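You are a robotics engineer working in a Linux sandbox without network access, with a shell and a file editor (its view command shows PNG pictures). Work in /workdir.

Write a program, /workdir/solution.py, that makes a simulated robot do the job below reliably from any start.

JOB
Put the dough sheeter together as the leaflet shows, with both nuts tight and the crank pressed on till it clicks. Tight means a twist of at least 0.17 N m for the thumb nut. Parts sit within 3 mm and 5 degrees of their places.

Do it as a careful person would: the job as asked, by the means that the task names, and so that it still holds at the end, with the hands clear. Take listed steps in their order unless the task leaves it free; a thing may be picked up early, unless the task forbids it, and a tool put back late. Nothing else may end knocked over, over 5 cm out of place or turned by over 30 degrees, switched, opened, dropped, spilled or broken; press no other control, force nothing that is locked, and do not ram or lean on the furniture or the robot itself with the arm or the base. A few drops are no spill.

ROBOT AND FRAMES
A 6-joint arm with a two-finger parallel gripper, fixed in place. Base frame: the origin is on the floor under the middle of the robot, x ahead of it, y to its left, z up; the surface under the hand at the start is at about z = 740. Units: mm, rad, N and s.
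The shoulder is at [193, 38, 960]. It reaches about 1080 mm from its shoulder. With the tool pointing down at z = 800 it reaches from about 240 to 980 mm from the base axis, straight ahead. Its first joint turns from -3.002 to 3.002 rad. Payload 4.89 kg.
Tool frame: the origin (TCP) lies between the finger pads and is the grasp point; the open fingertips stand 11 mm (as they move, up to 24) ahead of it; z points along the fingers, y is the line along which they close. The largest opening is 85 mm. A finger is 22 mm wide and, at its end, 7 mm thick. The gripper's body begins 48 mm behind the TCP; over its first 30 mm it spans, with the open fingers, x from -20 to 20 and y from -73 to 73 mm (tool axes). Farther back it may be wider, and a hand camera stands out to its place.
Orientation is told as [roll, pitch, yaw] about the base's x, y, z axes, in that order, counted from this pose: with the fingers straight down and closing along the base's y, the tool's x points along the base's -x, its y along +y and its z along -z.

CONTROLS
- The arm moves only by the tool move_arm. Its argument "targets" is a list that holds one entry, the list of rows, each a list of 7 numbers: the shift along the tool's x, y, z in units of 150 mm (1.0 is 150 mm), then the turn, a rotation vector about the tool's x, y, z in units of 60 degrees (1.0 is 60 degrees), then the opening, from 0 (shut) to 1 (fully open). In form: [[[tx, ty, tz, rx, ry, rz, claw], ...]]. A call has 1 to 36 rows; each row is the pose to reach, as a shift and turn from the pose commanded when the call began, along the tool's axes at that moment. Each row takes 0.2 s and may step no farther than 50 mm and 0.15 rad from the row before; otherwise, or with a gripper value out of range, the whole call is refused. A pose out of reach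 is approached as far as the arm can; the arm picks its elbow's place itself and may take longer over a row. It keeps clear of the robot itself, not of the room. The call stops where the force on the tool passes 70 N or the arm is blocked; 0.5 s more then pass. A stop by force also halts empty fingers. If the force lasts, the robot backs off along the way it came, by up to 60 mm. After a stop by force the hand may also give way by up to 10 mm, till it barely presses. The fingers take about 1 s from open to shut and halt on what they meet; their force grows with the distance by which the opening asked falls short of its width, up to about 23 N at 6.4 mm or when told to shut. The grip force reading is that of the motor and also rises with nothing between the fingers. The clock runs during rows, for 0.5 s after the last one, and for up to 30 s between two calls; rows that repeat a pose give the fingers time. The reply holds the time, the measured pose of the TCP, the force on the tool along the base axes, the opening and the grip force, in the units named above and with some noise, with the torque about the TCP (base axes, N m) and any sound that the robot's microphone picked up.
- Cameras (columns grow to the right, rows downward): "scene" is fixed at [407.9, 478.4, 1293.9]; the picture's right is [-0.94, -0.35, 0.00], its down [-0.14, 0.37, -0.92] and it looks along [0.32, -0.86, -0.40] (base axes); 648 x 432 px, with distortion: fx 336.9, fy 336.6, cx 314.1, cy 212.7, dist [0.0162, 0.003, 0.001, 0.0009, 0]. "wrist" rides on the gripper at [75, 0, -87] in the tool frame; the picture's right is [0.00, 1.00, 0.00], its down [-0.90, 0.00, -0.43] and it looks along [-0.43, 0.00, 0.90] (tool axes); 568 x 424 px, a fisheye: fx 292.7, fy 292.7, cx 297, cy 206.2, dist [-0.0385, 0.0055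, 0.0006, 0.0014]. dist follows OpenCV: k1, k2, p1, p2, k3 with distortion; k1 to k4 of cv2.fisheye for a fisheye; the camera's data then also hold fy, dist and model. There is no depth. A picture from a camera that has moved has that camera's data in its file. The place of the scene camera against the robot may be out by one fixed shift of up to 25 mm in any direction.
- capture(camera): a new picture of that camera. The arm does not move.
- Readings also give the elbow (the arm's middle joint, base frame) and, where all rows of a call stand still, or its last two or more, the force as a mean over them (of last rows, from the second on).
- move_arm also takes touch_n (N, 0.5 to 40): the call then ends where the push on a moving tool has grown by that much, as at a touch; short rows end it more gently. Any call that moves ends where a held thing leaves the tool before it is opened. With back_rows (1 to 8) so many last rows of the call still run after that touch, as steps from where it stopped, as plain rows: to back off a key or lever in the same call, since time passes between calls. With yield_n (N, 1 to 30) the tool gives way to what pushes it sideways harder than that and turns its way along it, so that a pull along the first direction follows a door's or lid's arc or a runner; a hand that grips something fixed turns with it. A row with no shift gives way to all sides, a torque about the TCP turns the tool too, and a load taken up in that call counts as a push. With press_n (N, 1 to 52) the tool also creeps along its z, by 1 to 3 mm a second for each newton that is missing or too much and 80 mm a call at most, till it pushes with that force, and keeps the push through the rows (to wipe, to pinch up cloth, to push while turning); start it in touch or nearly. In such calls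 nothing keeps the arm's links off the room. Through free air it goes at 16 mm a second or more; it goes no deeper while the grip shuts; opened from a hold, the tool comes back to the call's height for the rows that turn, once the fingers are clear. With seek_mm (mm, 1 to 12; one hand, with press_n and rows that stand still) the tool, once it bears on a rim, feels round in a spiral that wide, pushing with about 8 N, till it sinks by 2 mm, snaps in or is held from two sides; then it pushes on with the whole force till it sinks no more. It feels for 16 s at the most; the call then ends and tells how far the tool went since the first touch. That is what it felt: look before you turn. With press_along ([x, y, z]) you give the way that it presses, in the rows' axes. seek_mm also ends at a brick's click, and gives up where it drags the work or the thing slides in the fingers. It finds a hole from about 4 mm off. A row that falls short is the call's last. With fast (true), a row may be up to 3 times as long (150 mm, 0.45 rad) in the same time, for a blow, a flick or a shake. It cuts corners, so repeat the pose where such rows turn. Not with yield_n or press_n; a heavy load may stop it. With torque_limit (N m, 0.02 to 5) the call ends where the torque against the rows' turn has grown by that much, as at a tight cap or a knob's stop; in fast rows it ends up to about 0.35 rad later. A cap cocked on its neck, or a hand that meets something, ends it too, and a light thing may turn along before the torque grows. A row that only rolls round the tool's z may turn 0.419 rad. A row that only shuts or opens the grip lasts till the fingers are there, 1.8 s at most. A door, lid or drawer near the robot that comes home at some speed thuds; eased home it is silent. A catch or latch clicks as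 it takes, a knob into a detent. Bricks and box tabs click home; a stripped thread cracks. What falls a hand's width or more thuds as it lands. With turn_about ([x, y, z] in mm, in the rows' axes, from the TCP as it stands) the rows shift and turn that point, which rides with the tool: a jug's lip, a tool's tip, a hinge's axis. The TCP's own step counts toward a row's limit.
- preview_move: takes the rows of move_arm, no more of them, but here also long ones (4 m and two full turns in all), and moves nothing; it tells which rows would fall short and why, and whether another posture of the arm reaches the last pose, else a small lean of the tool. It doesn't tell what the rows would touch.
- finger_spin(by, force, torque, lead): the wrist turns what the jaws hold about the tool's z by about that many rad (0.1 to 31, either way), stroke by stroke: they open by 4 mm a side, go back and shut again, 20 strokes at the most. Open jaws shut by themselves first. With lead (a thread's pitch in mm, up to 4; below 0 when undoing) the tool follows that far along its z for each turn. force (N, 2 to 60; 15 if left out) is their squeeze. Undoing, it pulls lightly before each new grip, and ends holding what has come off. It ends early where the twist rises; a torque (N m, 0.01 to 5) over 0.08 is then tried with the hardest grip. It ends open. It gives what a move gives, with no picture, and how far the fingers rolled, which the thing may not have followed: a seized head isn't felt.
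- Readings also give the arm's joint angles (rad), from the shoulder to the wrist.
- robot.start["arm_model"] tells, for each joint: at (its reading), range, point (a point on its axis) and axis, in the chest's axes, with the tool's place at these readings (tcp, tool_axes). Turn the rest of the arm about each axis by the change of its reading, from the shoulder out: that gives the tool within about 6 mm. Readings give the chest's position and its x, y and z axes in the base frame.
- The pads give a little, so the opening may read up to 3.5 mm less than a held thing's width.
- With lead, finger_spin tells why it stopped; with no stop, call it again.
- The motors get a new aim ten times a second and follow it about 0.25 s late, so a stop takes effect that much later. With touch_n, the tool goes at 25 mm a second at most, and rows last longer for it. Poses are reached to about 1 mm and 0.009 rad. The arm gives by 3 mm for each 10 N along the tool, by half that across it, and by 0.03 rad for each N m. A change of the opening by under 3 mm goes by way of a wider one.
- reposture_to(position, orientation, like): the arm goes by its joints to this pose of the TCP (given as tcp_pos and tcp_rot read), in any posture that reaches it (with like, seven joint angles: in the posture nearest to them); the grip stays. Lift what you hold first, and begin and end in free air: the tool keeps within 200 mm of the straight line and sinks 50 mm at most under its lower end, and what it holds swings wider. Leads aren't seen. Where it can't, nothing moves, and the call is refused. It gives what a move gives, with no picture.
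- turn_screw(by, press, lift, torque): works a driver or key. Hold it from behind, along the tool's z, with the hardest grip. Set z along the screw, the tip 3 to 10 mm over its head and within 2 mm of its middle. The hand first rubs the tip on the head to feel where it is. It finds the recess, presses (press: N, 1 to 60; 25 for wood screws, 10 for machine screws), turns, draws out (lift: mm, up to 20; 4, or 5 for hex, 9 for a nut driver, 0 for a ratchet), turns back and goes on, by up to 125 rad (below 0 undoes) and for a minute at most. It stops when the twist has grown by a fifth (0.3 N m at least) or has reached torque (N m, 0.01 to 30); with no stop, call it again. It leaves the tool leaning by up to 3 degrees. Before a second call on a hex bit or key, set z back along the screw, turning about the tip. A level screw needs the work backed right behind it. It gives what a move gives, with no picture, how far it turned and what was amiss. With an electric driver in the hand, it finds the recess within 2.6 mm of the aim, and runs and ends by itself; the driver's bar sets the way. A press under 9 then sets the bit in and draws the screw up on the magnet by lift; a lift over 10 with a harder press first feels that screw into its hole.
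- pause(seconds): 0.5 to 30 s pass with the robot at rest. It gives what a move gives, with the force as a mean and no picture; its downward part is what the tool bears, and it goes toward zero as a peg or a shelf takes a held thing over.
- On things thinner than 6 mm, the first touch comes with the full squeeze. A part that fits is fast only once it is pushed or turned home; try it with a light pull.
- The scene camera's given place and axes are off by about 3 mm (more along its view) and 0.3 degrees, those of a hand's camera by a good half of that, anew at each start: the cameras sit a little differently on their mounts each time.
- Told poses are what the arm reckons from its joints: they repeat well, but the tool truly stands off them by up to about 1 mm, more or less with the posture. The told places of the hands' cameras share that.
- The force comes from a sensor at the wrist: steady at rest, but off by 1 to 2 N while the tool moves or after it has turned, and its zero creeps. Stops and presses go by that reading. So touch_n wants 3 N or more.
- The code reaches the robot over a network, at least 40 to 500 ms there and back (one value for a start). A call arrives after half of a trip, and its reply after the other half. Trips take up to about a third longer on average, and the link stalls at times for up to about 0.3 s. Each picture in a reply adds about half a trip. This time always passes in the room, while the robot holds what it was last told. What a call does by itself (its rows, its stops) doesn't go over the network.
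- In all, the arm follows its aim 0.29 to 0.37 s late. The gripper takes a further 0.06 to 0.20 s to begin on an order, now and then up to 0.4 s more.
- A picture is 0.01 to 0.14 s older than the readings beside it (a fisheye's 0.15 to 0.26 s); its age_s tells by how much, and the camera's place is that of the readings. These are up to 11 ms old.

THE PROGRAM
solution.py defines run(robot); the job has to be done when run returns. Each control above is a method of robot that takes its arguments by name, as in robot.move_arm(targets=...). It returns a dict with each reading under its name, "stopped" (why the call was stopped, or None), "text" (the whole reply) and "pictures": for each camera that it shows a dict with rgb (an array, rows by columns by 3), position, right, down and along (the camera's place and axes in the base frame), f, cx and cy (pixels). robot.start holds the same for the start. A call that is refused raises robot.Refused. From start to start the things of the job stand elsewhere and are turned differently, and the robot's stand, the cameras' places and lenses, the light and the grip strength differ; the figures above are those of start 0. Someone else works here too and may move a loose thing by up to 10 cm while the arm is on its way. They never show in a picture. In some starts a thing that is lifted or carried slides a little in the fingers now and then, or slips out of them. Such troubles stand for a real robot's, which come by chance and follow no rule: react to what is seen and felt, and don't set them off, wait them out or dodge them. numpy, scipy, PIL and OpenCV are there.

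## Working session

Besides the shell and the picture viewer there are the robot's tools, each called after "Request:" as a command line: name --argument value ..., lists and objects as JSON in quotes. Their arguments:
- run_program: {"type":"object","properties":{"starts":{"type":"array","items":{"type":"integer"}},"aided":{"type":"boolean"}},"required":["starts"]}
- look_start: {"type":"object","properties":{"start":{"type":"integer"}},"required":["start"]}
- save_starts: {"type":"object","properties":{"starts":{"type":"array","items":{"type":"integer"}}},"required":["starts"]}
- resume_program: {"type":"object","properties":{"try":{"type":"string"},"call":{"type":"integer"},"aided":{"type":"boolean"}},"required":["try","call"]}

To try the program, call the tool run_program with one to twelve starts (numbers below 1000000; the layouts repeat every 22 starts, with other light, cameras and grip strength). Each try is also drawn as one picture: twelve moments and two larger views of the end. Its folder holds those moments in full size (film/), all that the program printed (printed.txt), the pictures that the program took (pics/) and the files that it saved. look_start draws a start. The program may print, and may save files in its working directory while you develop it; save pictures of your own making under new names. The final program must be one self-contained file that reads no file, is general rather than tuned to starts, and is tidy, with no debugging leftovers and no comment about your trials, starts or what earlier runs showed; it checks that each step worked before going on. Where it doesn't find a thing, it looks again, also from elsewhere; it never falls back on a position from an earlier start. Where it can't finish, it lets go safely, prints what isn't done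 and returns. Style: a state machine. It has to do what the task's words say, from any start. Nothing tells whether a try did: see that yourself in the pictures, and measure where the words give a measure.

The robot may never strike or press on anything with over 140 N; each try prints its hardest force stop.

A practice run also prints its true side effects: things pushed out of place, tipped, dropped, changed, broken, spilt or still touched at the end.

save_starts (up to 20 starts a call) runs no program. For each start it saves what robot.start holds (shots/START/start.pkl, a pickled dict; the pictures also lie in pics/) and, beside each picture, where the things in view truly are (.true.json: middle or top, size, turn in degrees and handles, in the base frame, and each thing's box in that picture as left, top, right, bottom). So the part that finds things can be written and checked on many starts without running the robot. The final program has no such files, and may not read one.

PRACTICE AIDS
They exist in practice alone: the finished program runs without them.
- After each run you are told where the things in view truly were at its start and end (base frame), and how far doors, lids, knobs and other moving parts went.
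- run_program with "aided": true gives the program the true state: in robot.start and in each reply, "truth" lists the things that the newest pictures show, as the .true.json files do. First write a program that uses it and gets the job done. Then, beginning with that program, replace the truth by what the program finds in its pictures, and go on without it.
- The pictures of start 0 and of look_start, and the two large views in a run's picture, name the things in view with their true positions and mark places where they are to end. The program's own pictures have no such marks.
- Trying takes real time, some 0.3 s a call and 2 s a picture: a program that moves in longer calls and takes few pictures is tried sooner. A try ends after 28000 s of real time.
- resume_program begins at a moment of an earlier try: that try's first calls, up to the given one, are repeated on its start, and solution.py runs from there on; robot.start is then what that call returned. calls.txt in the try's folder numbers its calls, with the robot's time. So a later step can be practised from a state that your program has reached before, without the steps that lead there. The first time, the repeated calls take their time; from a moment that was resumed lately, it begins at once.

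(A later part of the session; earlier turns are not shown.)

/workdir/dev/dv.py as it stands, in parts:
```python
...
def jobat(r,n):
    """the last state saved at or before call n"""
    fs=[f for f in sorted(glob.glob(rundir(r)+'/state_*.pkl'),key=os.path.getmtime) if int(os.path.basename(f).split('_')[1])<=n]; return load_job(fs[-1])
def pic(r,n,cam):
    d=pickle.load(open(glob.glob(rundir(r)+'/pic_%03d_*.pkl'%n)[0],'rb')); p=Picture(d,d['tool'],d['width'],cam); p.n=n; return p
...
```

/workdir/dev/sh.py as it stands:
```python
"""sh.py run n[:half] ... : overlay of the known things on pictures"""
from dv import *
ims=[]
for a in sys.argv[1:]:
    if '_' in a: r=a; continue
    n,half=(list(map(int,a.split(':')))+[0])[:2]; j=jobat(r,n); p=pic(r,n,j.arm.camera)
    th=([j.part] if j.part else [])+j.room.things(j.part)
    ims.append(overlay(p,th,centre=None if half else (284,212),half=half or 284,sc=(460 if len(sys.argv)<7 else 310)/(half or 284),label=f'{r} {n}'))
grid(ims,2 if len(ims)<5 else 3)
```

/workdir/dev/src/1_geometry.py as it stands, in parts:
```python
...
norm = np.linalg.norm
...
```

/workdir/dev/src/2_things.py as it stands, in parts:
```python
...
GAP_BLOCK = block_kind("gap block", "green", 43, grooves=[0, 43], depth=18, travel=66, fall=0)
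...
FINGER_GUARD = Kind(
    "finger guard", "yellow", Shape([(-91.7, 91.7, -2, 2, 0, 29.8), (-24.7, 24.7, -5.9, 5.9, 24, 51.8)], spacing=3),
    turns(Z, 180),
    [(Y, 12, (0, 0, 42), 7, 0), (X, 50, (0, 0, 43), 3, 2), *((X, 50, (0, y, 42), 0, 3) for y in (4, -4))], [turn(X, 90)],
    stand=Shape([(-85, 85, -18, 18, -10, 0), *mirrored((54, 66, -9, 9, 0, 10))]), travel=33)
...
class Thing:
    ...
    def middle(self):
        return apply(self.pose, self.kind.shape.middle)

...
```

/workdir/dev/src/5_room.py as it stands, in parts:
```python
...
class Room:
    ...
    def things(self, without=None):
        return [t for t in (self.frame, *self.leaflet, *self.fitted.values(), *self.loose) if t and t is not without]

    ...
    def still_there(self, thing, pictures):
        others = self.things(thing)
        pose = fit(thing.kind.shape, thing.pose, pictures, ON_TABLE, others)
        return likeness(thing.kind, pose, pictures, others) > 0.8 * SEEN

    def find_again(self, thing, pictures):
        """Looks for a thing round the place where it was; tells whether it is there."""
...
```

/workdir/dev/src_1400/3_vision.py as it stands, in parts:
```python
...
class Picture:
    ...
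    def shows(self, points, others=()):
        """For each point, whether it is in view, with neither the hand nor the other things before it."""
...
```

```bash
cd /workdir/dev; export OMP_NUM_THREADS=1 OPENBLAS_NUM_THREADS=1; grep -n -E "^[A-Z]|guides|likeness reach|fit reach" ../runs/028_start36/log.txt | sed -n '60,150p'; python sh.py 028_start36 159:130 161:130 163:130 165:200
```

```text
641:CHOOSE [drive roller] call 107 cpu 79
642:LOCATE [drive roller] call 107 cpu 79
778:EXAMINE [drive roller] call 109 cpu 88
879:PREPARE [drive roller] call 115 cpu 101
880:REACH [drive roller] call 115 cpu 101
886:      fit reach (-0.17  0.21  0.00 | 0.00  0.00 -0.09) 
887:      likeness reach drive roller 0.50
889:GRASP [drive roller] call 118 cpu 102
892:CARRY [drive roller] call 120 cpu 102
894:ALIGN [drive roller] call 121 cpu 102
906:INSERT [drive roller] call 122 cpu 102
911:RELEASE [drive roller] call 126 cpu 102
914:VERIFY [drive roller] call 128 cpu 102
915:      guides drive roller ('( 0.34  0.64 -0.42 | 0.01  0.17 -0.10)', '0.62')
917:      guides drive roller ('( 0.46  0.79  0.01 | 0.00 -0.00 -0.04)', '0.84')
918:CHOOSE [drive roller] call 131 cpu 104
919:LOCATE [finger guard] call 131 cpu 104
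936:PREPARE [finger guard] call 133 cpu 104
937:REACH [finger guard] call 133 cpu 105
943:      fit reach ( 0.15  0.01  0.00 | 0.00  0.00 -0.07) 
944:      likeness reach finger guard 0.77
946:GRASP [finger guard] call 136 cpu 105
949:CARRY [finger guard] call 138 cpu 105
952:TROUBLE DROP row 9
953:RECOVER [finger guard] call 140 cpu 106
954:CHOOSE [finger guard] call 140 cpu 106
955:LOCATE [finger guard] call 140 cpu 106
1046:EXAMINE [finger guard] call 142 cpu 110
1131:PREPARE [finger guard] call 148 cpu 121
1132:REACH [finger guard] call 148 cpu 122
1138:      fit reach (-0.42 -0.03  0.31 | 0.00 -0.07 -0.00) 
1139:      likeness reach finger guard 0.57
1141:GRASP [finger guard] call 151 cpu 122
1144:CARRY [finger guard] call 153 cpu 122
1147:TROUBLE DROP row 13
1148:RECOVER [finger guard] call 155 cpu 122
1149:CHOOSE [finger guard] call 155 cpu 122
1150:LOCATE [finger guard] call 155 cpu 122
1224:EXAMINE [finger guard] call 157 cpu 126
1269:PREPARE [finger guard] call 163 cpu 130
1270:MAKE_ROOM [finger guard] call 163 cpu 130
1271:REACH [finger guard] call 163 cpu 132
1277:      fit reach ( 3.73  3.65  0.00 | 0.00  0.00  0.13) 
1278:      likeness reach gap block 0.04
1279:TROUBLE it has been moved
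1280:RECOVER [finger guard] call 165 cpu 132
1281:CHOOSE [finger guard] call 165 cpu 132
1282:LOCATE [finger guard] call 165 cpu 132
1334:EXAMINE [finger guard] call 167 cpu 134
1379:PREPARE [finger guard] call 173 cpu 138
1380:MAKE_ROOM [finger guard] call 173 cpu 139
1381:REACH [finger guard] call 173 cpu 140
1387:      fit reach ( 3.73  3.79  0.00 | 0.00  0.00 -0.05) 
1388:      likeness reach gap block 0.04
1389:TROUBLE it has been moved
1390:RECOVER [finger guard] call 175 cpu 140
1391:CHOOSE [finger guard] call 175 cpu 140
1392:LOCATE [finger guard] call 175 cpu 140
1444:EXAMINE [finger guard] call 177 cpu 143
1489:PREPARE [finger guard] call 183 cpu 147
1490:MAKE_ROOM [finger guard] call 183 cpu 147
1491:REACH [finger guard] call 183 cpu 149
1497:      fit reach ( 0.34  0.48  0.00 | 0.00  0.00 -0.24) 
1498:      likeness reach gap block 0.02
1499:TROUBLE it has been moved
1500:RECOVER [finger guard] call 185 cpu 149
1501:CHOOSE [finger guard] call 185 cpu 149
1502:LOCATE [finger guard] call 185 cpu 149
1554:EXAMINE [finger guard] call 187 cpu 151
1599:PREPARE [finger guard] call 193 cpu 155
1600:MAKE_ROOM [finger guard] call 193 cpu 156
1601:REACH [finger guard] call 193 cpu 158
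1607:      fit reach ( 3.74  3.94  0.00 | 0.00  0.00  0.04) 
1608:      likeness reach gap block 0.04
1609:TROUBLE it has been moved
1610:RECOVER [finger guard] call 195 cpu 158
1611:CHOOSE [finger guard] call 195 cpu 158
1612:LOCATE [finger guard] call 195 cpu 158
1664:EXAMINE [finger guard] call 197 cpu 160
1709:PREPARE [finger guard] call 203 cpu 164
1710:MAKE_ROOM [finger guard] call 203 cpu 165
1711:REACH [finger guard] call 203 cpu 166
1717:      fit reach ( 3.90  8.91  0.00 | 0.00  0.00 -0.47) 
1718:      likeness reach gap block 0.02
1719:TROUBLE it has been moved
1720:RECOVER [finger guard] call 205 cpu 166
1721:FINISH [finger guard] call 205 cpu 166
1723:END mount (-0.46  0.12 -1.76 |-0.05  0.16  0.05) calls 206 cpu 166 wall 1099 left 0 MB 298
```

View /workdir/v/m.png

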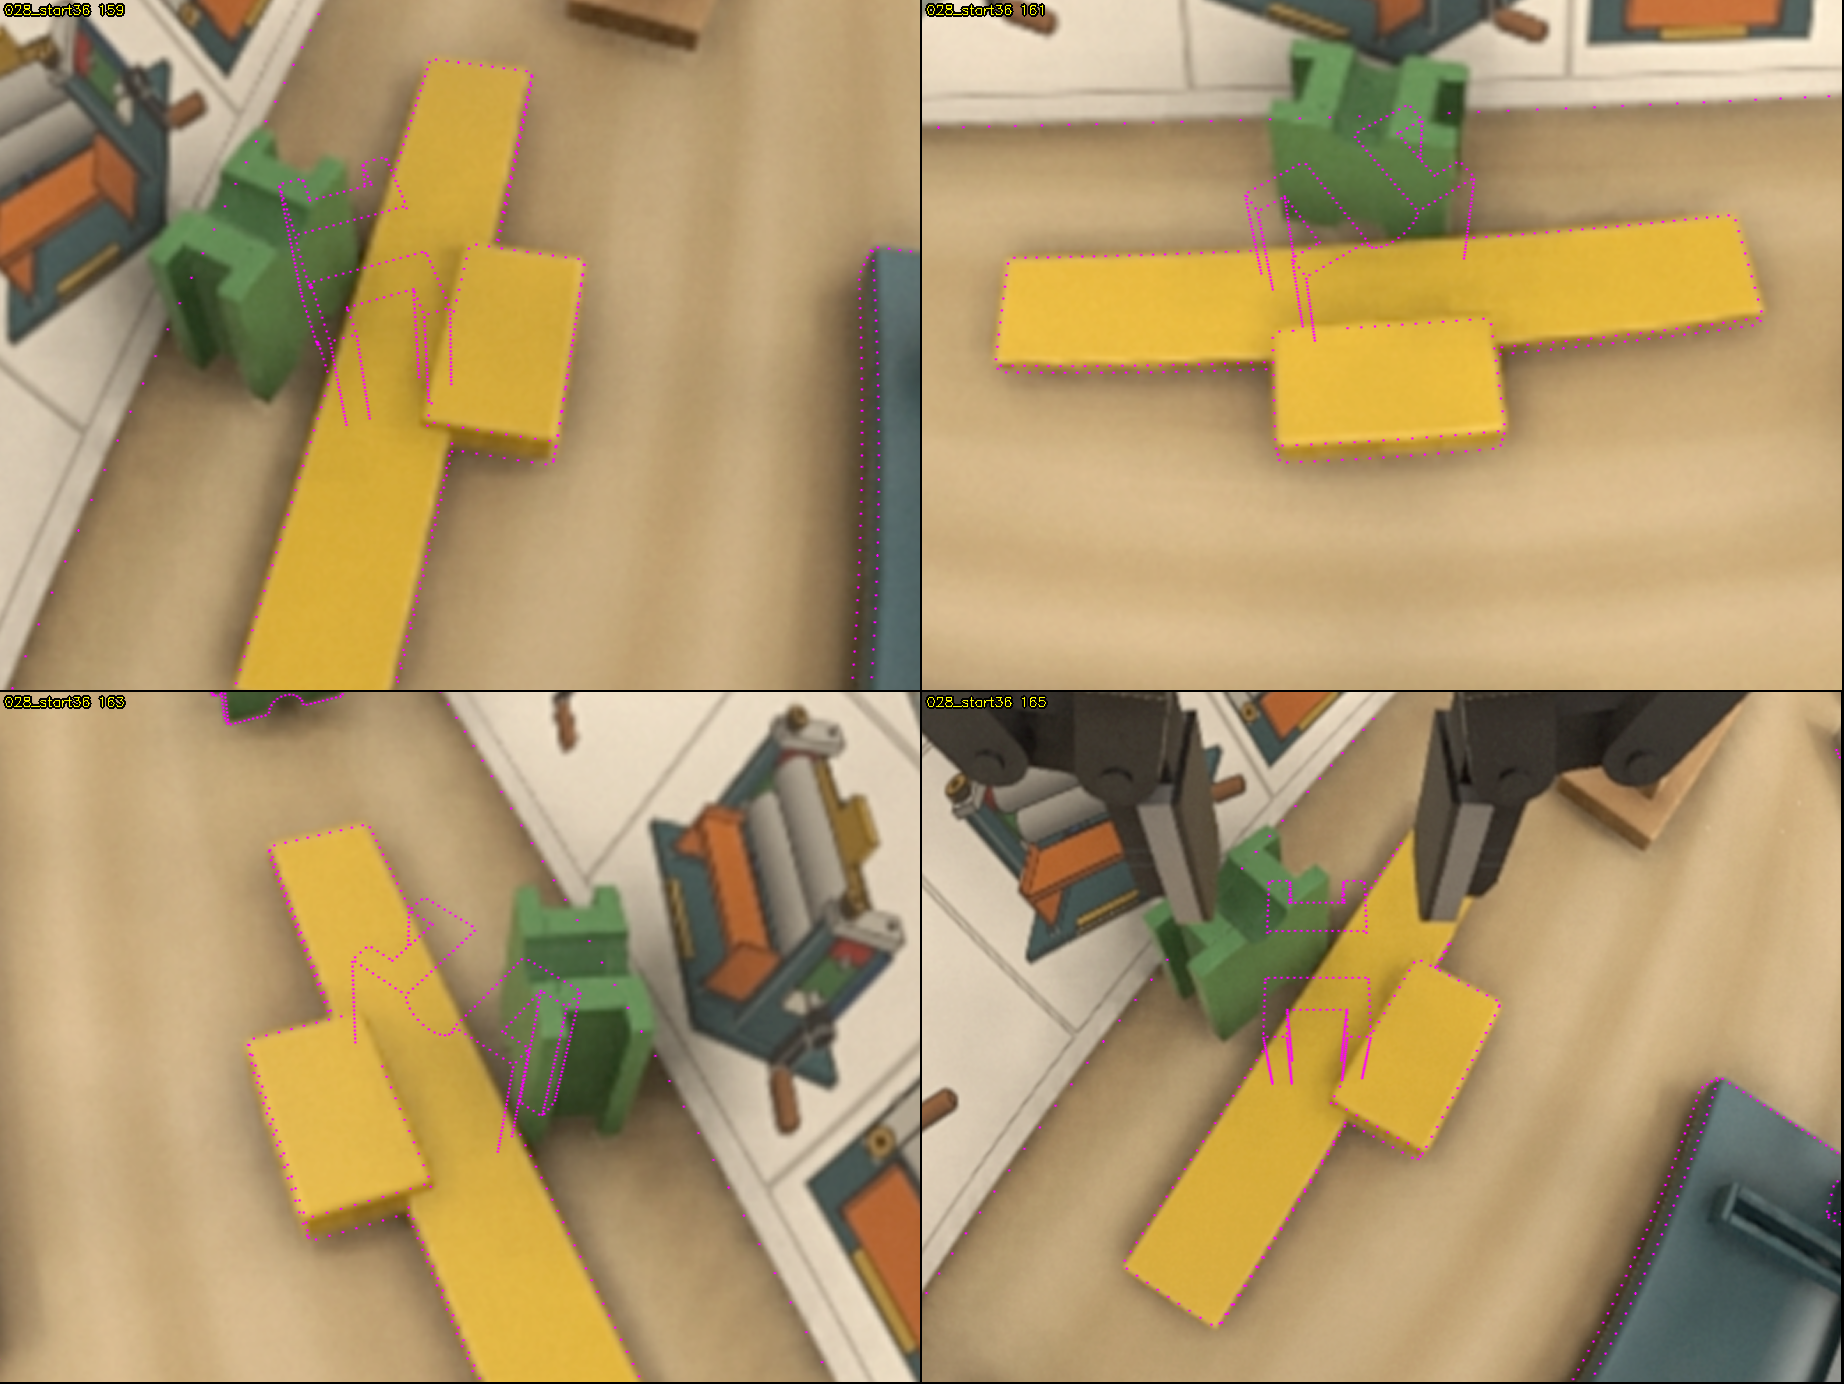

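```bash
cd /workdir/dev; export OMP_NUM_THREADS=1 OPENBLAS_NUM_THREADS=1; cat > t38.py <<'E'
from dv import *
r='028_start36'
for n in (157,159,161,163,165):
    j=jobat(r,163); room=j.room; p=pic(r,n,j.arm.camera)
    g=[t for t in room.loose if t.kind is FINGER_GUARD][0]
    t=min((t for t in room.loose if t.kind is GAP_BLOCK),key=lambda t:norm(t.middle-g.middle))
    m=t.middle.copy()
    print(n,p.shows(t.corners,room.things(t)).mean(),p.shows(t.corners,[]).mean(),room.still_there(t,[p]),room.find_again(t,[p]),t.middle-m)
E
python t38.py; grep -n -E "^[A-Z]|guides" ../runs/028_start32/log.txt | tail -22;  python sh.py 028_start32 149:150 151:150 153:150
```

```text
157 0.625 1.0 False True [ 15.7  -19.91   0.  ]
159 0.625 1.0 False True [ 15.77 -20.81  -0.  ]
161 0.625 1.0 False True [ 16.01 -20.49   0.  ]
163 0.625 1.0 False True [ 16.38 -20.1    0.  ]
165 0.625 1.0 False True [ 15.94 -20.9   -0.  ]
1664:CARRY [drive roller] call 127 cpu 187
1666:ALIGN [drive roller] call 128 cpu 187
1678:INSERT [drive roller] call 129 cpu 187
1682:RELEASE [drive roller] call 132 cpu 187
1685:VERIFY [drive roller] call 134 cpu 187
1686:      guides drive roller ('(-0.25 -0.50  0.08 |-0.00  0.24 -0.05)', '0.58')
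1688:      guides drive roller ('(-0.22 -0.39  0.70 | 0.01 -0.04  0.00)', '0.69')
1689:CHOOSE [drive roller] call 137 cpu 189
1690:LOCATE [finger guard] call 137 cpu 189
1729:PREPARE [finger guard] call 139 cpu 190
1730:REACH [finger guard] call 139 cpu 190
1739:GRASP [finger guard] call 142 cpu 190
1742:CARRY [finger guard] call 144 cpu 190
1745:TROUBLE DROP row 15
1746:RECOVER [finger guard] call 146 cpu 191
1749:VERIFY [finger guard] call 148 cpu 191
1750:      guides finger guard ('(-0.02 -0.76 24.84 | 0.03  0.00  0.00)', '0.68')
1752:      guides finger guard ('( 0.04 -0.71 15.69 | 0.12 -0.16  0.07)', '0.44')
1754:      guides finger guard ('(-0.12 -0.64  1.46 |-0.09  0.17  0.11)', '0.37')
1755:CHOOSE [finger guard] call 153 cpu 192
1756:FINISH [finger guard] call 153 cpu 192
1758:END mount ( 0.25 -0.07 -2.51 |-0.13  0.06 -0.04) calls 154 cpu 192 wall 989 left 0 MB 273
```

View /workdir/v/m.png

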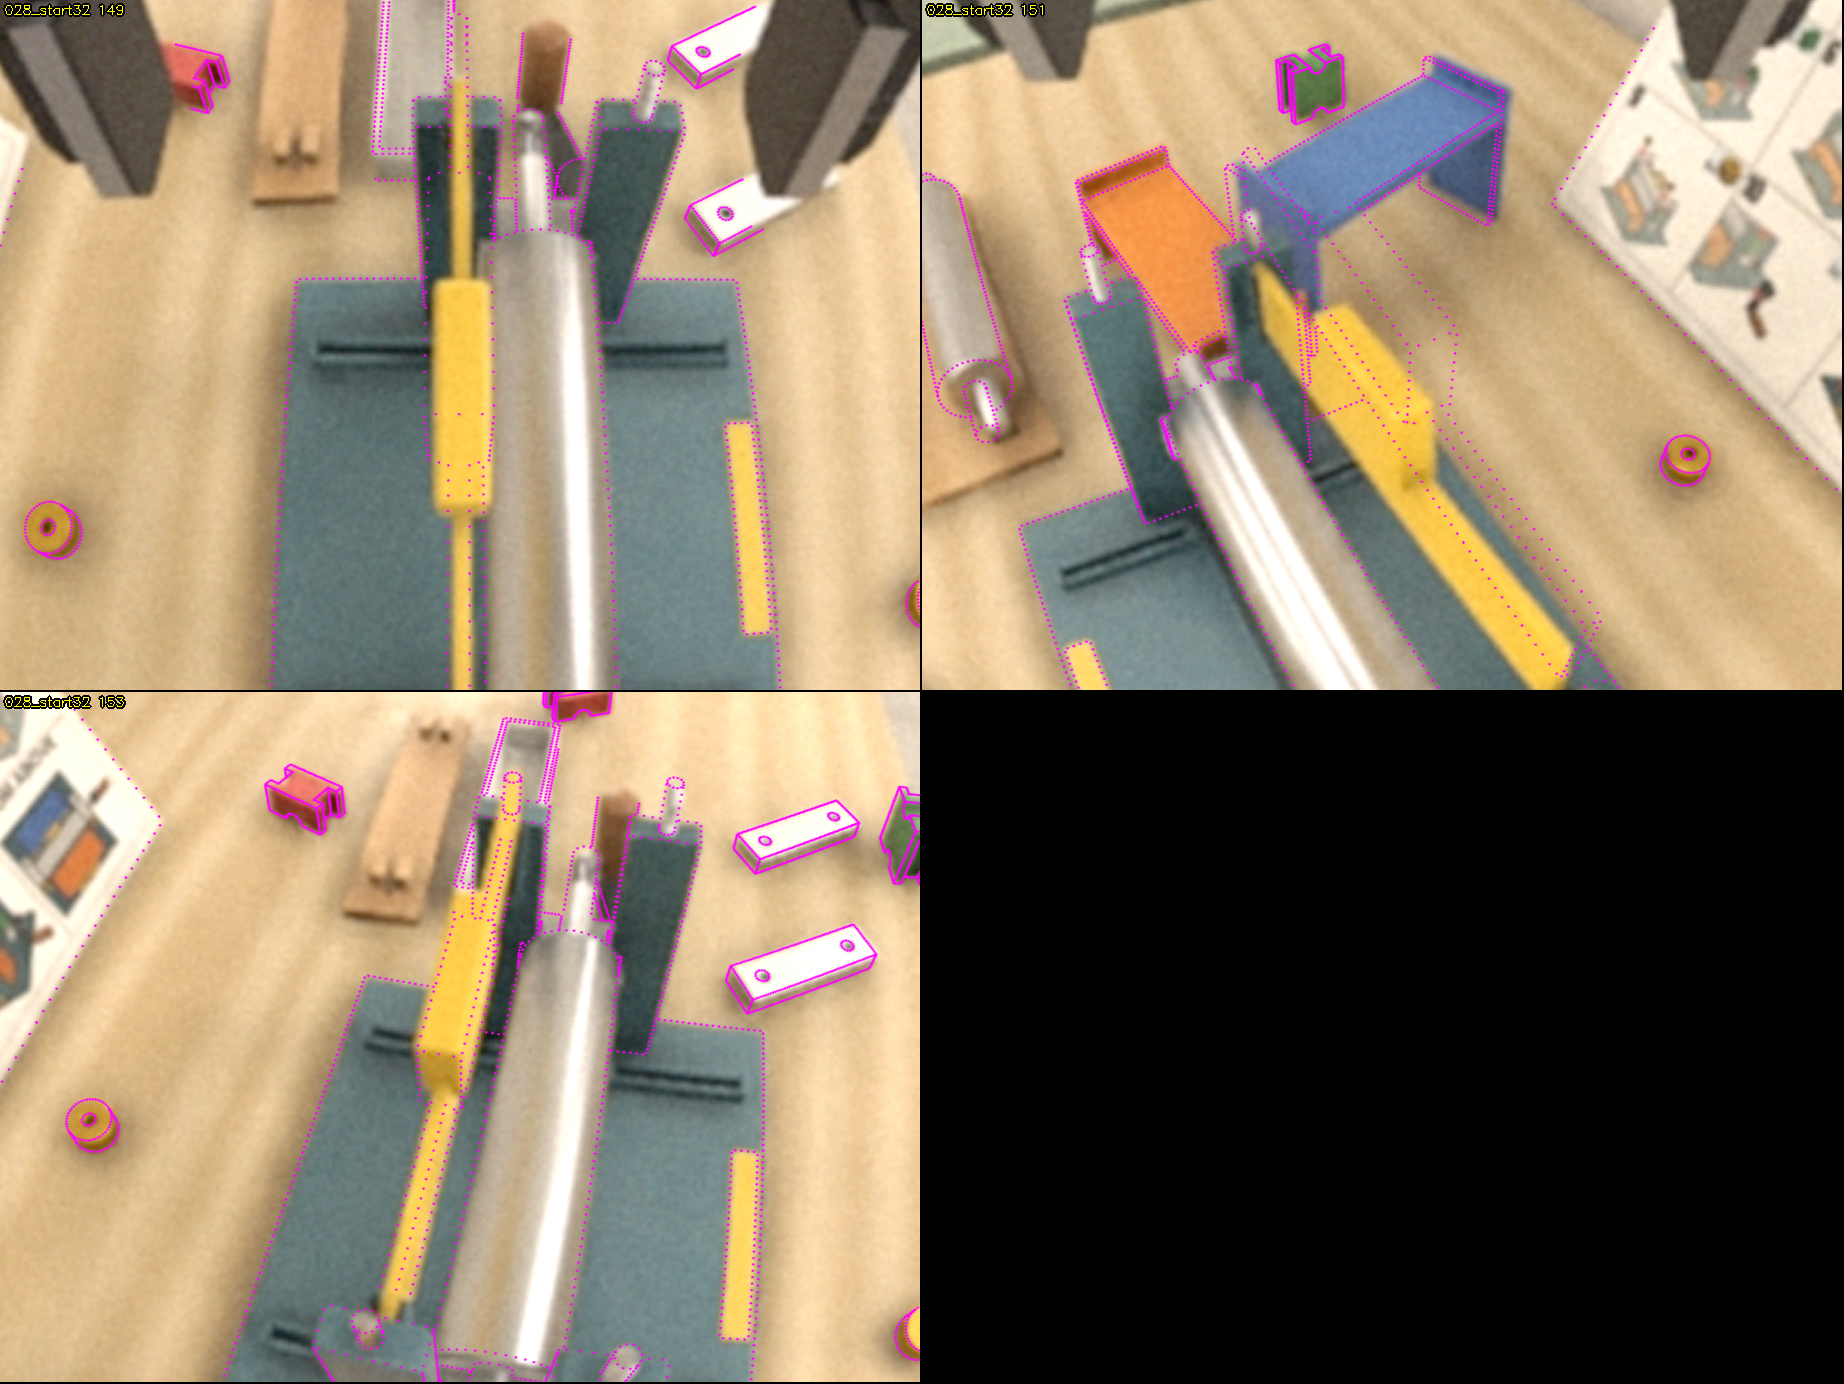

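```bash
cd /workdir/dev; cat src/2_things.py
```

```text
# ------------------------------------------------------------------------------------- the things

TABLE_TOP = 740.0
CRADLE_HEIGHT = 34


@dataclass(eq=False)
class Grip:
    tool: np.ndarray  # the tool's pose in the part's axes
    width: float
    cost: float
    spare: bool = False  # whether it only serves to move the part about on the table


@dataclass(eq=False)
class Kind:
    """What is known of a kind of thing before it is seen."""
    name: str
    colour: str
    shape: Shape
    symmetries: list = field(default_factory=lambda: [SAME])
    pinches: tuple = ()  # (closing axis, width, point between the pads, fingertips' reach beyond it, cost)
    toppled: tuple = ()  # the turns that it can rest in, other than upright
    spare_pinches: tuple = ()
    tipping: tuple = ()  # turns from which it drops upright, if the fingers can't lay it down so
    rolls: bool = False
    stand: Shape = None  # what it is delivered on, in its own axes
    patch: Boxes = None  # where to look for its colour, if not all over
    mark: tuple = None  # (colour, points) that tell its ends apart
    travel: float = 0.0  # how far it goes in its guides before it is seated
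    fall: float = 0.0  # how much of that it may slide by itself, where the hand can't follow
    drift: float = 0.0  # how far it goes toward the back as it does so
    steepest: float = 47.0  # how far the hand may lean at its seat

    @cached_property
    def rests(self):
        """Its poses over a point of the table; the first is the one it is delivered in."""
        lowest = (self.stand or self.shape).corners[:, 2].min()
        return [shift(-lowest * Z), *map(self.grounded, self.toppled)]

    def grounded(self, way):
        """Its pose, turned in this way, with its middle over a point of the table."""
        return shift(-np.r_[apply(way, self.shape.middle)[:2], apply(way, self.shape.corners)[:, 2].min()]) @ way

    @cached_property
    def alike(self):
        """The motions that leave it as it is: its symmetries, about its middle."""
        return [about(shift(self.shape.middle), way) for way in self.symmetries]

    def reversible(self, rest):
        """Whether, resting so, it looks the same end for end."""
        return any(np.allclose((turn(Z, 180) @ rest)[:3, :3], (rest @ way)[:3, :3]) for way in self.symmetries)

    @cached_property
    def grips(self):
        """Each pinch from every side on which the hand is clear of the part itself."""
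        grips = []
        for pinch, sign in itertools.product([*self.pinches, *self.spare_pinches], (1, -1)):
            axis, width, point, reach, cost = pinch
            for angle in range(0, 360, 15):
                along = apply(turn(axis, angle), np.roll(axis, 1))
                tool = shift(point + (reach - fingertip(width)) * along)
                tool[:3, :3] = np.c_[np.cross(sign * axis, along), sign * axis, along]
                if hand(width + 4).at(tool).gap(self.shape.hull) > 1:
                    grips.append(Grip(tool, width, cost, any(pinch is spare for spare in self.spare_pinches)))
        return grips


def mirrored(*boxes):
    """The boxes and their mirror images in x."""
    return [(sign * box[0], sign * box[1], *box[2:]) for box in boxes for sign in (1, -1)]


def fourfold(x0, x1, y0, y1, z0, z1):
    """The box and its mirror images in x and y."""
    return mirrored((x0, x1, y0, y1, z0, z1), (x0, x1, -y0, -y1, z0, z1))


def rectangle(x0, x1, y0, y1, z):
    corners = [(x0, y0, z), (x1, y0, z), (x1, y1, z), (x0, y1, z)]
    return list(zip(corners, corners[1:] + corners[:1]))


def turns(axis, step):
    return [turn(axis, angle) for angle in range(0, 360, step)]


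def both_ways(poses):
    return [turn(Z, angle) @ pose for angle in (0, 180) for pose in poses]


def table_kind(name, colour, height):
    deck = height - 12
    shape = Shape([*mirrored((74, 78, -28.75, 28.75, 0, height)), (-74, 74, -28.75, 28.75, deck - 8, deck)], spacing=3)
    pinches = [(Y, 58, (x, 0, deck - 4), 16, abs(x) / 10) for x in (0, 12, -12)]
    by_a_leg = [(X, 4, (x, y, 18), 4, 3) for x in (76, -76) for y in (14, -14)]
    return Kind(name, colour, shape, turns(Z, 180), pinches, (turn(X, 90), turn(X, 180)), by_a_leg, travel=10)


def block_kind(name, colour, height, grooves, depth, travel, fall):
    shape = Shape([(-12, 12, -14.4, 14.4, 0, height), *fourfold(6.75, 12, 14.4, 21, 0, height)],
                  holes=[((-12, 0, z), (12, 0, z), 6.3) for z in grooves],
                  lines=[((-12, y, z), (12, y, z)) for z in grooves for y in (-6.3, 6.3)], spacing=1.5)
    middle = (0, 0, height / 2)
    pinches = [(X, 24, (0, 0, height - 7), depth - 7, 0), (X, 24, middle, 5, 1), (Y, 42, middle, 5, 1),
               (Y, 42, (0, 0, height - 7), 4, 2), (Z, height, middle, 5, 1)]
    toppled = [turn(Y, 90), turn(X, 90)]
    if len(grooves) == 2:
        return Kind(name, colour, shape, both_ways(turns(X, 180)), pinches, toppled, travel=travel, fall=fall)
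    return Kind(name, colour, shape, turns(Z, 180), pinches, [*toppled, turn(X, 180)],
                [(X, 24, (0, 0, 7), 4, 1), (Y, 42, (0, 0, 7), 4, 1)], travel=travel, fall=fall)


def roller_kind(name, shaft_end, bare, **seating):
    shape = Shape(cylinders=[((-85, 0, 0), (85, 0, 0), 20.1), ((-116, 0, 0), (-85, 0, 0), 6),
                             ((85, 0, 0), (shaft_end, 0, 0), 6)], spacing=3)
    cradle = Shape([(-114, 114, -38, 38, -CRADLE_HEIGHT, -24), *mirrored((94, 106, -9, 9, -24, 0))])
    symmetries = turns(X, 5) if shaft_end > 116 else both_ways(turns(X, 5))
    kind = Kind(name, "pale", shape, symmetries, toppled=[SAME], rolls=True, stand=cradle,
                mark=("grey", [(x, 0, 0) for x in bare]), **seating)
    kind.grips = [Grip(shift((x, 0, fingertip(40) - reach)) @ way, 40, cost + abs(x) / 6)
                  for reach, cost in ((13, 0), (8, 1)) for x in (0, 12, -12) for way in both_ways([turn(X, 180)])]
    return kind


def fingertip(opening):
    """How far the fingertips stand ahead of the TCP."""
    return float(np.interp(opening, (25, 40, 60, 85), (24, 23, 19, 11)))


@lru_cache
def hand(opening):
    """The gripper and its camera in the tool's axes."""
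    tip, inner = fingertip(opening), opening / 2
    boxes = [(-20, 20, -38, 38, -96, -48), (-38, 38, -38, 38, -200, -90),
             (62, 100, -16, 16, -122, -85), (-58, 62, -18, 18, -135, -82)]
    for sign in (1, -1):
        boxes += [(-11, 11, sign * inner, sign * (inner + 7), tip - 38, tip),
                  (-11, 11, sign * inner, sign * (inner + 13), tip - 45, tip - 8),
                  (-19.5, 19.5, sign * max(inner - 8, 9), sign * (inner + 32), tip - 62, tip - 42),
                  (-19.5, 19.5, sign * 9, sign * (63 + opening / 8.5), -96, tip - 55)]
    return Boxes.between(boxes)


UPRIGHT_X, STUD_Y = 99, -29
FRAME = Kind("frame", "teal", Shape(
    [(-115, 115, -100, 100, 1, 13), *mirrored((93, 105, -42, 42, 13, 60)), *fourfold(93, 105, 15.2, 42, 60, 148)],
    cylinders=[((x, y, 148), (x, y, top), 3) for x in (UPRIGHT_X, -UPRIGHT_X)
               for y, top in ((STUD_Y, 170), (-STUD_Y, 163))],
    lines=rectangle(-45, 45, -97, -85, 14.5),
    smooth=[*mirrored((87, 92.9, 23, 34, 112, 147)), *fourfold(71, 82, 23, 89, 13, 22), (-84, 84, -23, 23, 0, 19)],
    spacing=3), mark=("yellow", [(x, -91, 14) for x in (-35, -12, 12, 35)]))
LEAFLET_LEAN = shift(2 * Z) @ turn(X, -29)
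LEAFLET = Kind("leaflet", "pale", Shape([(-210, 210, 0, 1, 0, 297)], spacing=8),
               patch=Boxes.between((-210, 210, 0, 120, 0, 2)).at(inverse(LEAFLET_LEAN)),
               stand=Shape([(-220, 220, -8, 150, 0, 310)]))
LEAFLET.rests = [LEAFLET_LEAN]

FLOUR_PAN = Kind(
    "flour pan", "pale",
    Shape([(-80, 80, -19, 19, 0, 3)], lines=rectangle(-80, 80, -19, 19, 22) + rectangle(-77, 77, -16, 16, 22),
          smooth=[*mirrored((77, 80, -19, 19, 3, 22)), *fourfold(0, 77, 16, 19, 3, 22)], spacing=3),
    turns(Z, 180),
    [(Y, 38, (x, 0, 15), 6, abs(x) / 10) for x in (0, 14, -14)] + [(Z, 22, (0, 0, 11), 0, 2)],
    [turn(X, 90)], tipping=[turn(X, 50), turn(X, -50)],
    patch=Boxes.between((-80, 80, -19, 19, 0, 22)), travel=5)
TAKE_OFF_TABLE = table_kind("take-off table", "orange", 64)
FEED_TABLE = table_kind("feed table", "blue", 98)
BED_BLOCK = block_kind("bed block", "pale", 22, grooves=[22], depth=11, travel=88, fall=10)
GAP_BLOCK = block_kind("gap block", "green", 43, grooves=[0, 43], depth=18, travel=66, fall=0)
TOP_BLOCK = block_kind("top block", "red", 21, grooves=[0], depth=9, travel=23, fall=10)
DRIVE_ROLLER = roller_kind("drive roller", 150, bare=(124, 130, 136, 142), travel=72, fall=12, drift=2.5, steepest=62)
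PLAIN_ROLLER = roller_kind("plain roller", 116, bare=(-109, -102, 102, 109), travel=29, fall=0)
FINGER_GUARD = Kind(
    "finger guard", "yellow", Shape([(-91.7, 91.7, -2, 2, 0, 29.8), (-24.7, 24.7, -5.9, 5.9, 24, 51.8)], spacing=3),
    turns(Z, 180),
    [(Y, 12, (0, 0, 42), 7, 0), (X, 50, (0, 0, 43), 3, 2), *((X, 50, (0, y, 42), 0, 3) for y in (4, -4))], [turn(X, 90)],
    stand=Shape([(-85, 85, -18, 18, -10, 0), *mirrored((54, 66, -9, 9, 0, 10))]), travel=33)
CAP_BAR = Kind(
    "cap bar", "pale",
    Shape([(-12, 12, -42, 42, 0, 12)], holes=[((0, y, 0), (0, y, 12), 3.7) for y in (STUD_Y, -STUD_Y)], spacing=1.5),
    both_ways(turns(Y, 180)),
    [(X, 24, (0, 0, 7), 5, 0), (X, 24, (0, 0, 7), 2.5, 0.5), (X, 24, (0, 0, 9), 0, 1.5), (Z, 12, (0, 0, 6), 0, 1)],
    [turn(Y, 90)], tipping=[turn(Y, 50), turn(Y, -50)], travel=22)
THUMB_NUT = Kind(
    "thumb nut", "yellow",
    Shape(cylinders=[((0, 0, 5), (0, 0, 16), 11.4), ((0, 0, 0), (0, 0, 5), 7)],
          holes=[((0, 0, 0), (0, 0, 16), 3.4)], spacing=1.5),
    turns(Z, 15), [(Y, 23, (0, 0, 10), 6, 0), (Y, 23, (0, 0, 11), 2, 1)], [turn(X, 180), turn(Y, 90)],
    spare_pinches=[(Y, 23, (0, 0, 5), reach, 1) for reach in (2, 4.5)], travel=10, steepest=3)
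CRANK = Kind(
    "crank", "dark",
    Shape([(0, 62, -8, 8, 2, 14)], cylinders=[((0, 0, 0), (0, 0, 24), 12.9)],
          rounded=[((55.3, 0, 19), (55.3, 0, 67), 10.9)]),
    pinches=[(Y, 26, (0, 0, 14), 5, 0)],
    spare_pinches=[*((axis, 22, (55.3, 0, 48), 7, 1) for axis in (X, Y)), (Z, 12, (28, 0, 8), 7, 2),
                   (Z, 24, (0, 0, 12), 7, 3), (Z, 65, (55.3, 0, 34.5), 7, 3)],
    toppled=[turn(X, 90), turn(X, -90)], patch=Boxes.between([(-12, 12, -12, 12, 0, 24), (0, 46, -8, 8, 2, 14)]),
    travel=20, steepest=62)


@dataclass(eq=False)
class Step:
    """One part of the leaflet and its seat, in the frame's axes."""
    name: str
    kind: Kind
    seat: np.ndarray


def one(kind, seat):
    return [Step(kind.name, kind, seat)]


def pair(kind, x, y, z):
    return [Step(f"left {kind.name}", kind, shift((-x, y, z))), Step(f"right {kind.name}", kind, shift((x, y, z)))]


BLOCK_X = UPRIGHT_X + 0.3  # a hair outward in their play, to pass the rollers' ends
STEPS = [*one(FLOUR_PAN, shift((0, 0, 14))),
         *one(TAKE_OFF_TABLE, shift((0, -56, 14))),
         *one(FEED_TABLE, shift((0, 56, 14))),
         *pair(BED_BLOCK, BLOCK_X, 0, 60),
         *one(DRIVE_ROLLER, shift((0, 0, 82))),
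         *pair(GAP_BLOCK, BLOCK_X, 0, 82),
         *one(PLAIN_ROLLER, shift((0, 0, 125))),
         *one(FINGER_GUARD, shift((0, 28.5, 116))),
         *pair(TOP_BLOCK, BLOCK_X, 0, 125),
         *pair(CAP_BAR, UPRIGHT_X, 0, 148),
         *pair(THUMB_NUT, UPRIGHT_X, STUD_Y, 160),
         *one(CRANK, shift((130, 0, 82)) @ turn(Y, 90))]


@dataclass(eq=False)
class Thing:
    """A thing of the room, as last seen."""
    kind: Kind
    pose: np.ndarray
    score: float = 0.0
    handled: bool = False
    upset: bool = False  # whether it has fallen or been knocked, so that it may rest in any way

    @property
    def middle(self):
        return apply(self.pose, self.kind.shape.middle)

    @property
    def corners(self):
        return apply(self.pose, self.kind.shape.corners)

    @property
    def top(self):
        return np.r_[self.middle[:2], self.corners[:, 2].max()]

    @property
    def hull(self):
        return self.kind.shape.hull.at(self.pose)

    def hides(self, points, eye):
        rays, sight, local = points - eye, self.middle - eye, inverse(self.pose)
        if np.all(sight @ sight - (rays @ sight) ** 2 / (rays ** 2).sum(1) > self.kind.shape.radius ** 2):
            return np.zeros(len(points), bool)
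        return self.kind.shape.hides(apply(local, points), apply(local, eye), margin=0.3)
```

```bash
cd /workdir/dev; cat src/4_arm.py; sed -n 1,110p src/1_geometry.py
```

```text
# ---------------------------------------------------------------------------------------- the arm

SHOULDER = np.array([60.0, 0.0, 960.0])  # where the first two axes cross
UPPER_ARM, FOREARM, SIDE_STEP, WRIST_STEP, WRIST_TO_TCP = 425, 392, 134, 100, 242
WIDEST_SWING = 106  # farther round, the arm meets the robot's body
WIDEST = 85.0
DOWN = turn(Y, 180)  # the tool at roll, pitch and yaw 0


class Trouble(Exception):
    """A step didn't go as it should."""


def bearing(point):
    """A point's direction and distance from the arm's first axis."""
    x, y = point[:2] - SHOULDER[:2]
    return np.degrees(np.arctan2(y, x)), np.hypot(x, y)


def at_bearing(direction, distance, height):
    return apply(turn(Z, direction), (distance, 0, height)) + SHOULDER * (1, 1, 0)


def lean(tool):
    """How far the fingers point away from straight down."""
    return np.degrees(np.arccos(np.clip(-tool[2, 2], -1, 1)))


def yaw_and_lean(tool):
    """The tool's turn about the vertical, counted on from the way the arm points, and the turn that is left."""
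    _, _, z, w = Rotation.from_matrix((tool @ DOWN)[:3, :3]).as_quat()
    direction, distance = bearing(origin(tool))
    heading = direction - np.degrees(np.arcsin(min(1, SIDE_STEP / distance)))
    yaw = heading + wrap(np.degrees(2 * np.arctan2(z, w)) - heading)
    return np.r_[yaw, rotation_vector(turn(Z, -yaw) @ tool @ DOWN)]


def arm_links(tool):
    """The wrist and the forearm at this pose of the tool, or None if the arm doesn't reach it."""
    wrist = origin(tool) - WRIST_TO_TCP * tool[:3, 2]
    direction, distance = bearing(wrist)
    heading = direction - np.degrees(np.arcsin(min(1, SIDE_STEP / distance)))
    if distance < 260 or abs(heading) > WIDEST_SWING:
        return None
    ahead, left = turn(Z, heading)[:3, :2].T
    out = np.cross(tool[:3, 2], left)
    if norm(out) < 0.3:
        return None
    out /= norm(out)
    knuckle = wrist - WRIST_STEP * out - SIDE_STEP * left
    span = knuckle - SHOULDER
    if norm(span) > UPPER_ARM + FOREARM - 4 or out @ tool[:3, 0] > np.cos(np.radians(14)):
        return None
    bend = np.arccos((UPPER_ARM ** 2 + span @ span - FOREARM ** 2) / (2 * UPPER_ARM * norm(span)))
    rise = np.arctan2(span[2], span @ ahead) + bend
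    to_elbow = (SHOULDER + UPPER_ARM * (np.cos(rise) * ahead + np.sin(rise) * Z) - knuckle) / FOREARM
    axes = [np.c_[along, left, np.cross(along, left)] for along in (out, out, to_elbow)]
    return Boxes(np.array([wrist, wrist - 80 * out, knuckle + 30 * left, knuckle + 200 * to_elbow]),
                 np.array([tool[:3, :3], *axes]), np.array([(46, 46, 70), (85, 46, 46), (46, 95, 46), (200, 50, 50)]))


def within_reach(tool):
    """The pose, drawn in toward the robot as far as is needed to reach it."""
    inward = -apply(turn(Z, bearing(origin(tool))[0]), X)
    poses = (shift(inward * way) @ tool for way in range(0, 300, 4))
    return next((pose for pose in poses if arm_links(pose)), tool)


def partway(start, goal, share):
    return shift(share * (origin(goal) - origin(start))) @ start @ turn(rotation_vector(inverse(start) @ goal), share)


def straight(start, goal, step=30.0):
    """The poses on the straight way to the goal."""
    distance, angle = apart(start, goal)
    return [partway(start, goal, share) for share in np.linspace(0, 1, 2 + int(max(distance / step, angle / 7)))[1:]]


def swing(start, goal):
    """The poses on a way round the robot that starts and ends gently and never winds the wrist up."""
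    first, last = (np.r_[bearing(origin(pose)), pose[2, 3], yaw_and_lean(pose)] for pose in (start, goal))
    change = last - first
    distance = norm([np.radians(change[0]) * max(first[1], last[1]), *change[1:3]])
    count = 1 + int(max(distance / 38, norm(change[3:]) / 7))
    speeds = np.convolve(np.ones(count), np.ones(3))
    places = first + np.outer(np.cumsum(speeds) / speeds.sum(), change)
    return [within_reach(shift(at_bearing(*p[:3])) @ turn(Z, p[3]) @ turn(p[4:], 1) @ DOWN) for p in places]


class Arm:
    """The robot's controls, in terms of poses in the base frame."""

    def __init__(self, robot):
        self.robot = robot
        self.reply = robot.start
        self.aim = self.tool  # the commanded pose, from which rows count
        self.opening = WIDEST
        self.camera = Camera(robot.start["pictures"]["wrist"], self.tool)

    @property
    def tool(self):
        tool = shift(self.reply["tcp_pos"])
        tool[:3, :3] = Rotation.from_euler("xyz", self.reply["tcp_rot"]).as_matrix()
        return tool @ DOWN

    @property
    def width(self):
        return self.reply["gripper_width"]

    @property
    def clicked(self):
        return any(sound in str(self.reply.get("heard")) for sound in ("click", "snap"))

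    def in_tool_axes(self, way):
        return (way @ self.aim[:3, :3]).tolist()

    def call(self, control, aim=None, **arguments):
        """Uses a control that moves the robot, if it goes well to the aim; tells why it stopped, if it did."""
        try:
            self.reply = getattr(self.robot, control)(**arguments)
        except self.robot.Refused as refusal:
            raise Trouble(f"{control} was refused: {refusal}") from refusal
        stopped = self.reply["stopped"] or ("out of reach" in self.reply["text"] and "the arm fell short")
        aim = self.tool if aim is None or stopped or "press_n" in arguments else aim
        distance, angle = apart(aim, self.tool)
        self.aim = partway(aim, self.tool, 0.2 if distance < 2 and angle < 0.8 else 1)
        return stopped or ""

    def follow(self, poses, **options):
        """Runs through the poses; tells why it stopped short, if it did."""
        poses, stopped = list(poses), ""
        while poses and not stopped:
            rows = []
            while poses and len(rows) < 36 and (not rows or norm(rows[-1][3:6]) < 2.7):
                pose = inverse(self.aim) @ poses.pop(0)
                rows.append([*origin(pose) / 150, *rotation_vector(pose) / 60, self.opening / WIDEST])
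            stopped = self.call("move_arm", self.aim @ pose, targets=[np.array(rows).tolist()], **options)
        return stopped

    def go(self, poses):
        """Runs through poses in free air and comes to rest."""
        steps = [pose for a, b in zip([self.aim, *poses], poses) for pose in straight(a, b, 45)]
        stopped = self.follow(steps + steps[-1:])
        if stopped:
            raise Trouble(stopped)

    def move(self, goal, step=25.0):
        self.go(straight(self.aim, goal, step))

    def feel(self, goal, force, step):
        """Moves straight on until something pushes back; tells whether something did."""
        return bool(self.follow(straight(self.aim, goal, step), touch_n=force))

    def press(self, way, force, rows, **options):
        """Stands and pushes with that force."""
        self.follow([self.aim] * rows, press_n=force, press_along=self.in_tool_axes(way), **options)

    def set_opening(self, opening):
        self.opening = min(opening, WIDEST)
        self.follow([self.aim] * 3)

    def picture(self):
        return Picture(self.robot.capture(camera="wrist")["pictures"]["wrist"], self.tool, self.width, self.camera)


"""Puts the dough sheeter together as its leaflet shows.

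The hand's camera finds every thing by its colour and then fits the edges of its shape to the
picture. A planner chooses grips that are in reach and clear of the things around. A state machine
(class Assembly) takes the parts in the leaflet's order and checks each by sight and by touch.

Units are mm, N and degrees. A pose is a 4 x 4 matrix. The frame's axes are: x to the right as seen
from its yellow label, y to the back, z up from the table.
"""
import itertools
from collections import Counter
from dataclasses import dataclass, field
from functools import cached_property, lru_cache

import cv2
import numpy as np
from scipy.spatial.transform import Rotation

# --------------------------------------------------------------------------------------- geometry

X, Y, Z = np.eye(3)
SAME = np.eye(4)
inverse = np.linalg.inv
norm = np.linalg.norm


def shift(vector):
    pose = np.eye(4)
    pose[:3, 3] = vector
    return pose


def turn(axis, degrees):
    pose = np.eye(4)
    pose[:3, :3] = cv2.Rodrigues(np.radians(degrees) * np.asarray(axis, float))[0]
    return pose


def twist(step):
    """The pose that shifts by step[:3] and turns by the rotation vector step[3:]."""
    return shift(step[:3]) @ turn(step[3:], 1)


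def about(pivot, motion):
    """A motion that is given in the pivot's axes, as a motion in the base's axes."""
    return pivot @ motion @ inverse(pivot)


def origin(pose):
    return pose[:3, 3]


def rotation_vector(pose):
    return Rotation.from_matrix(pose[:3, :3]).as_rotvec(degrees=True)


def apply(pose, points):
    return np.asarray(points) @ pose[:3, :3].T + pose[:3, 3]


def apart(first, second):
    """The distance and the angle between two poses."""
    return norm(origin(first) - origin(second)), norm(rotation_vector(inverse(first) @ second))


def heading_of(vector):
    """The turn about z that takes x toward the vector."""
    return turn(Z, np.degrees(np.arctan2(vector[1], vector[0])))


def wrap(degrees):
    return (degrees + 180) % 360 - 180


@dataclass
class Boxes:
    """A set of boxes, each turned in its own way."""
    centres: np.ndarray
    axes: np.ndarray
    halves: np.ndarray

    @staticmethod
    def between(limits):
        """From rows of (x0, x1, y0, y1, z0, z1)."""
        limits = np.reshape(limits, (-1, 3, 2)).astype(float)
        return Boxes(limits.mean(2), np.tile(np.eye(3), (len(limits), 1, 1)), np.ptp(limits, axis=2) / 2)

    @staticmethod
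    def joined(sets):
        return Boxes(*(np.concatenate(column) for column in zip(*((s.centres, s.axes, s.halves) for s in sets))))

    def at(self, pose):
        return Boxes(apply(pose, self.centres), pose[:3, :3] @ self.axes, self.halves)

    def lattice(self, fractions):
        """For each box, the points at these fractions of its half sizes."""
        steps = np.array(list(itertools.product(fractions, repeat=3)))
        return self.centres[:, None] + (steps * self.halves[:, None]) @ self.axes.transpose(0, 2, 1)

    @cached_property
    def spans(self):
        return np.einsum("nij,nj->ni", abs(self.axes), self.halves)

    def gap(self, other, enough=25.0):
        """The least gap to the other boxes along a separating axis; below 0 where they overlap."""
        offsets = other.centres[None] - self.centres[:, None]
        mine, theirs = np.nonzero((abs(offsets) - self.spans[:, None] - other.spans[None]).max(2) < enough)
        if not len(mine):
            return enough
        a, b = self.axes[mine].transpose(0, 2, 1), other.axes[theirs].transpose(0, 2, 1)
```

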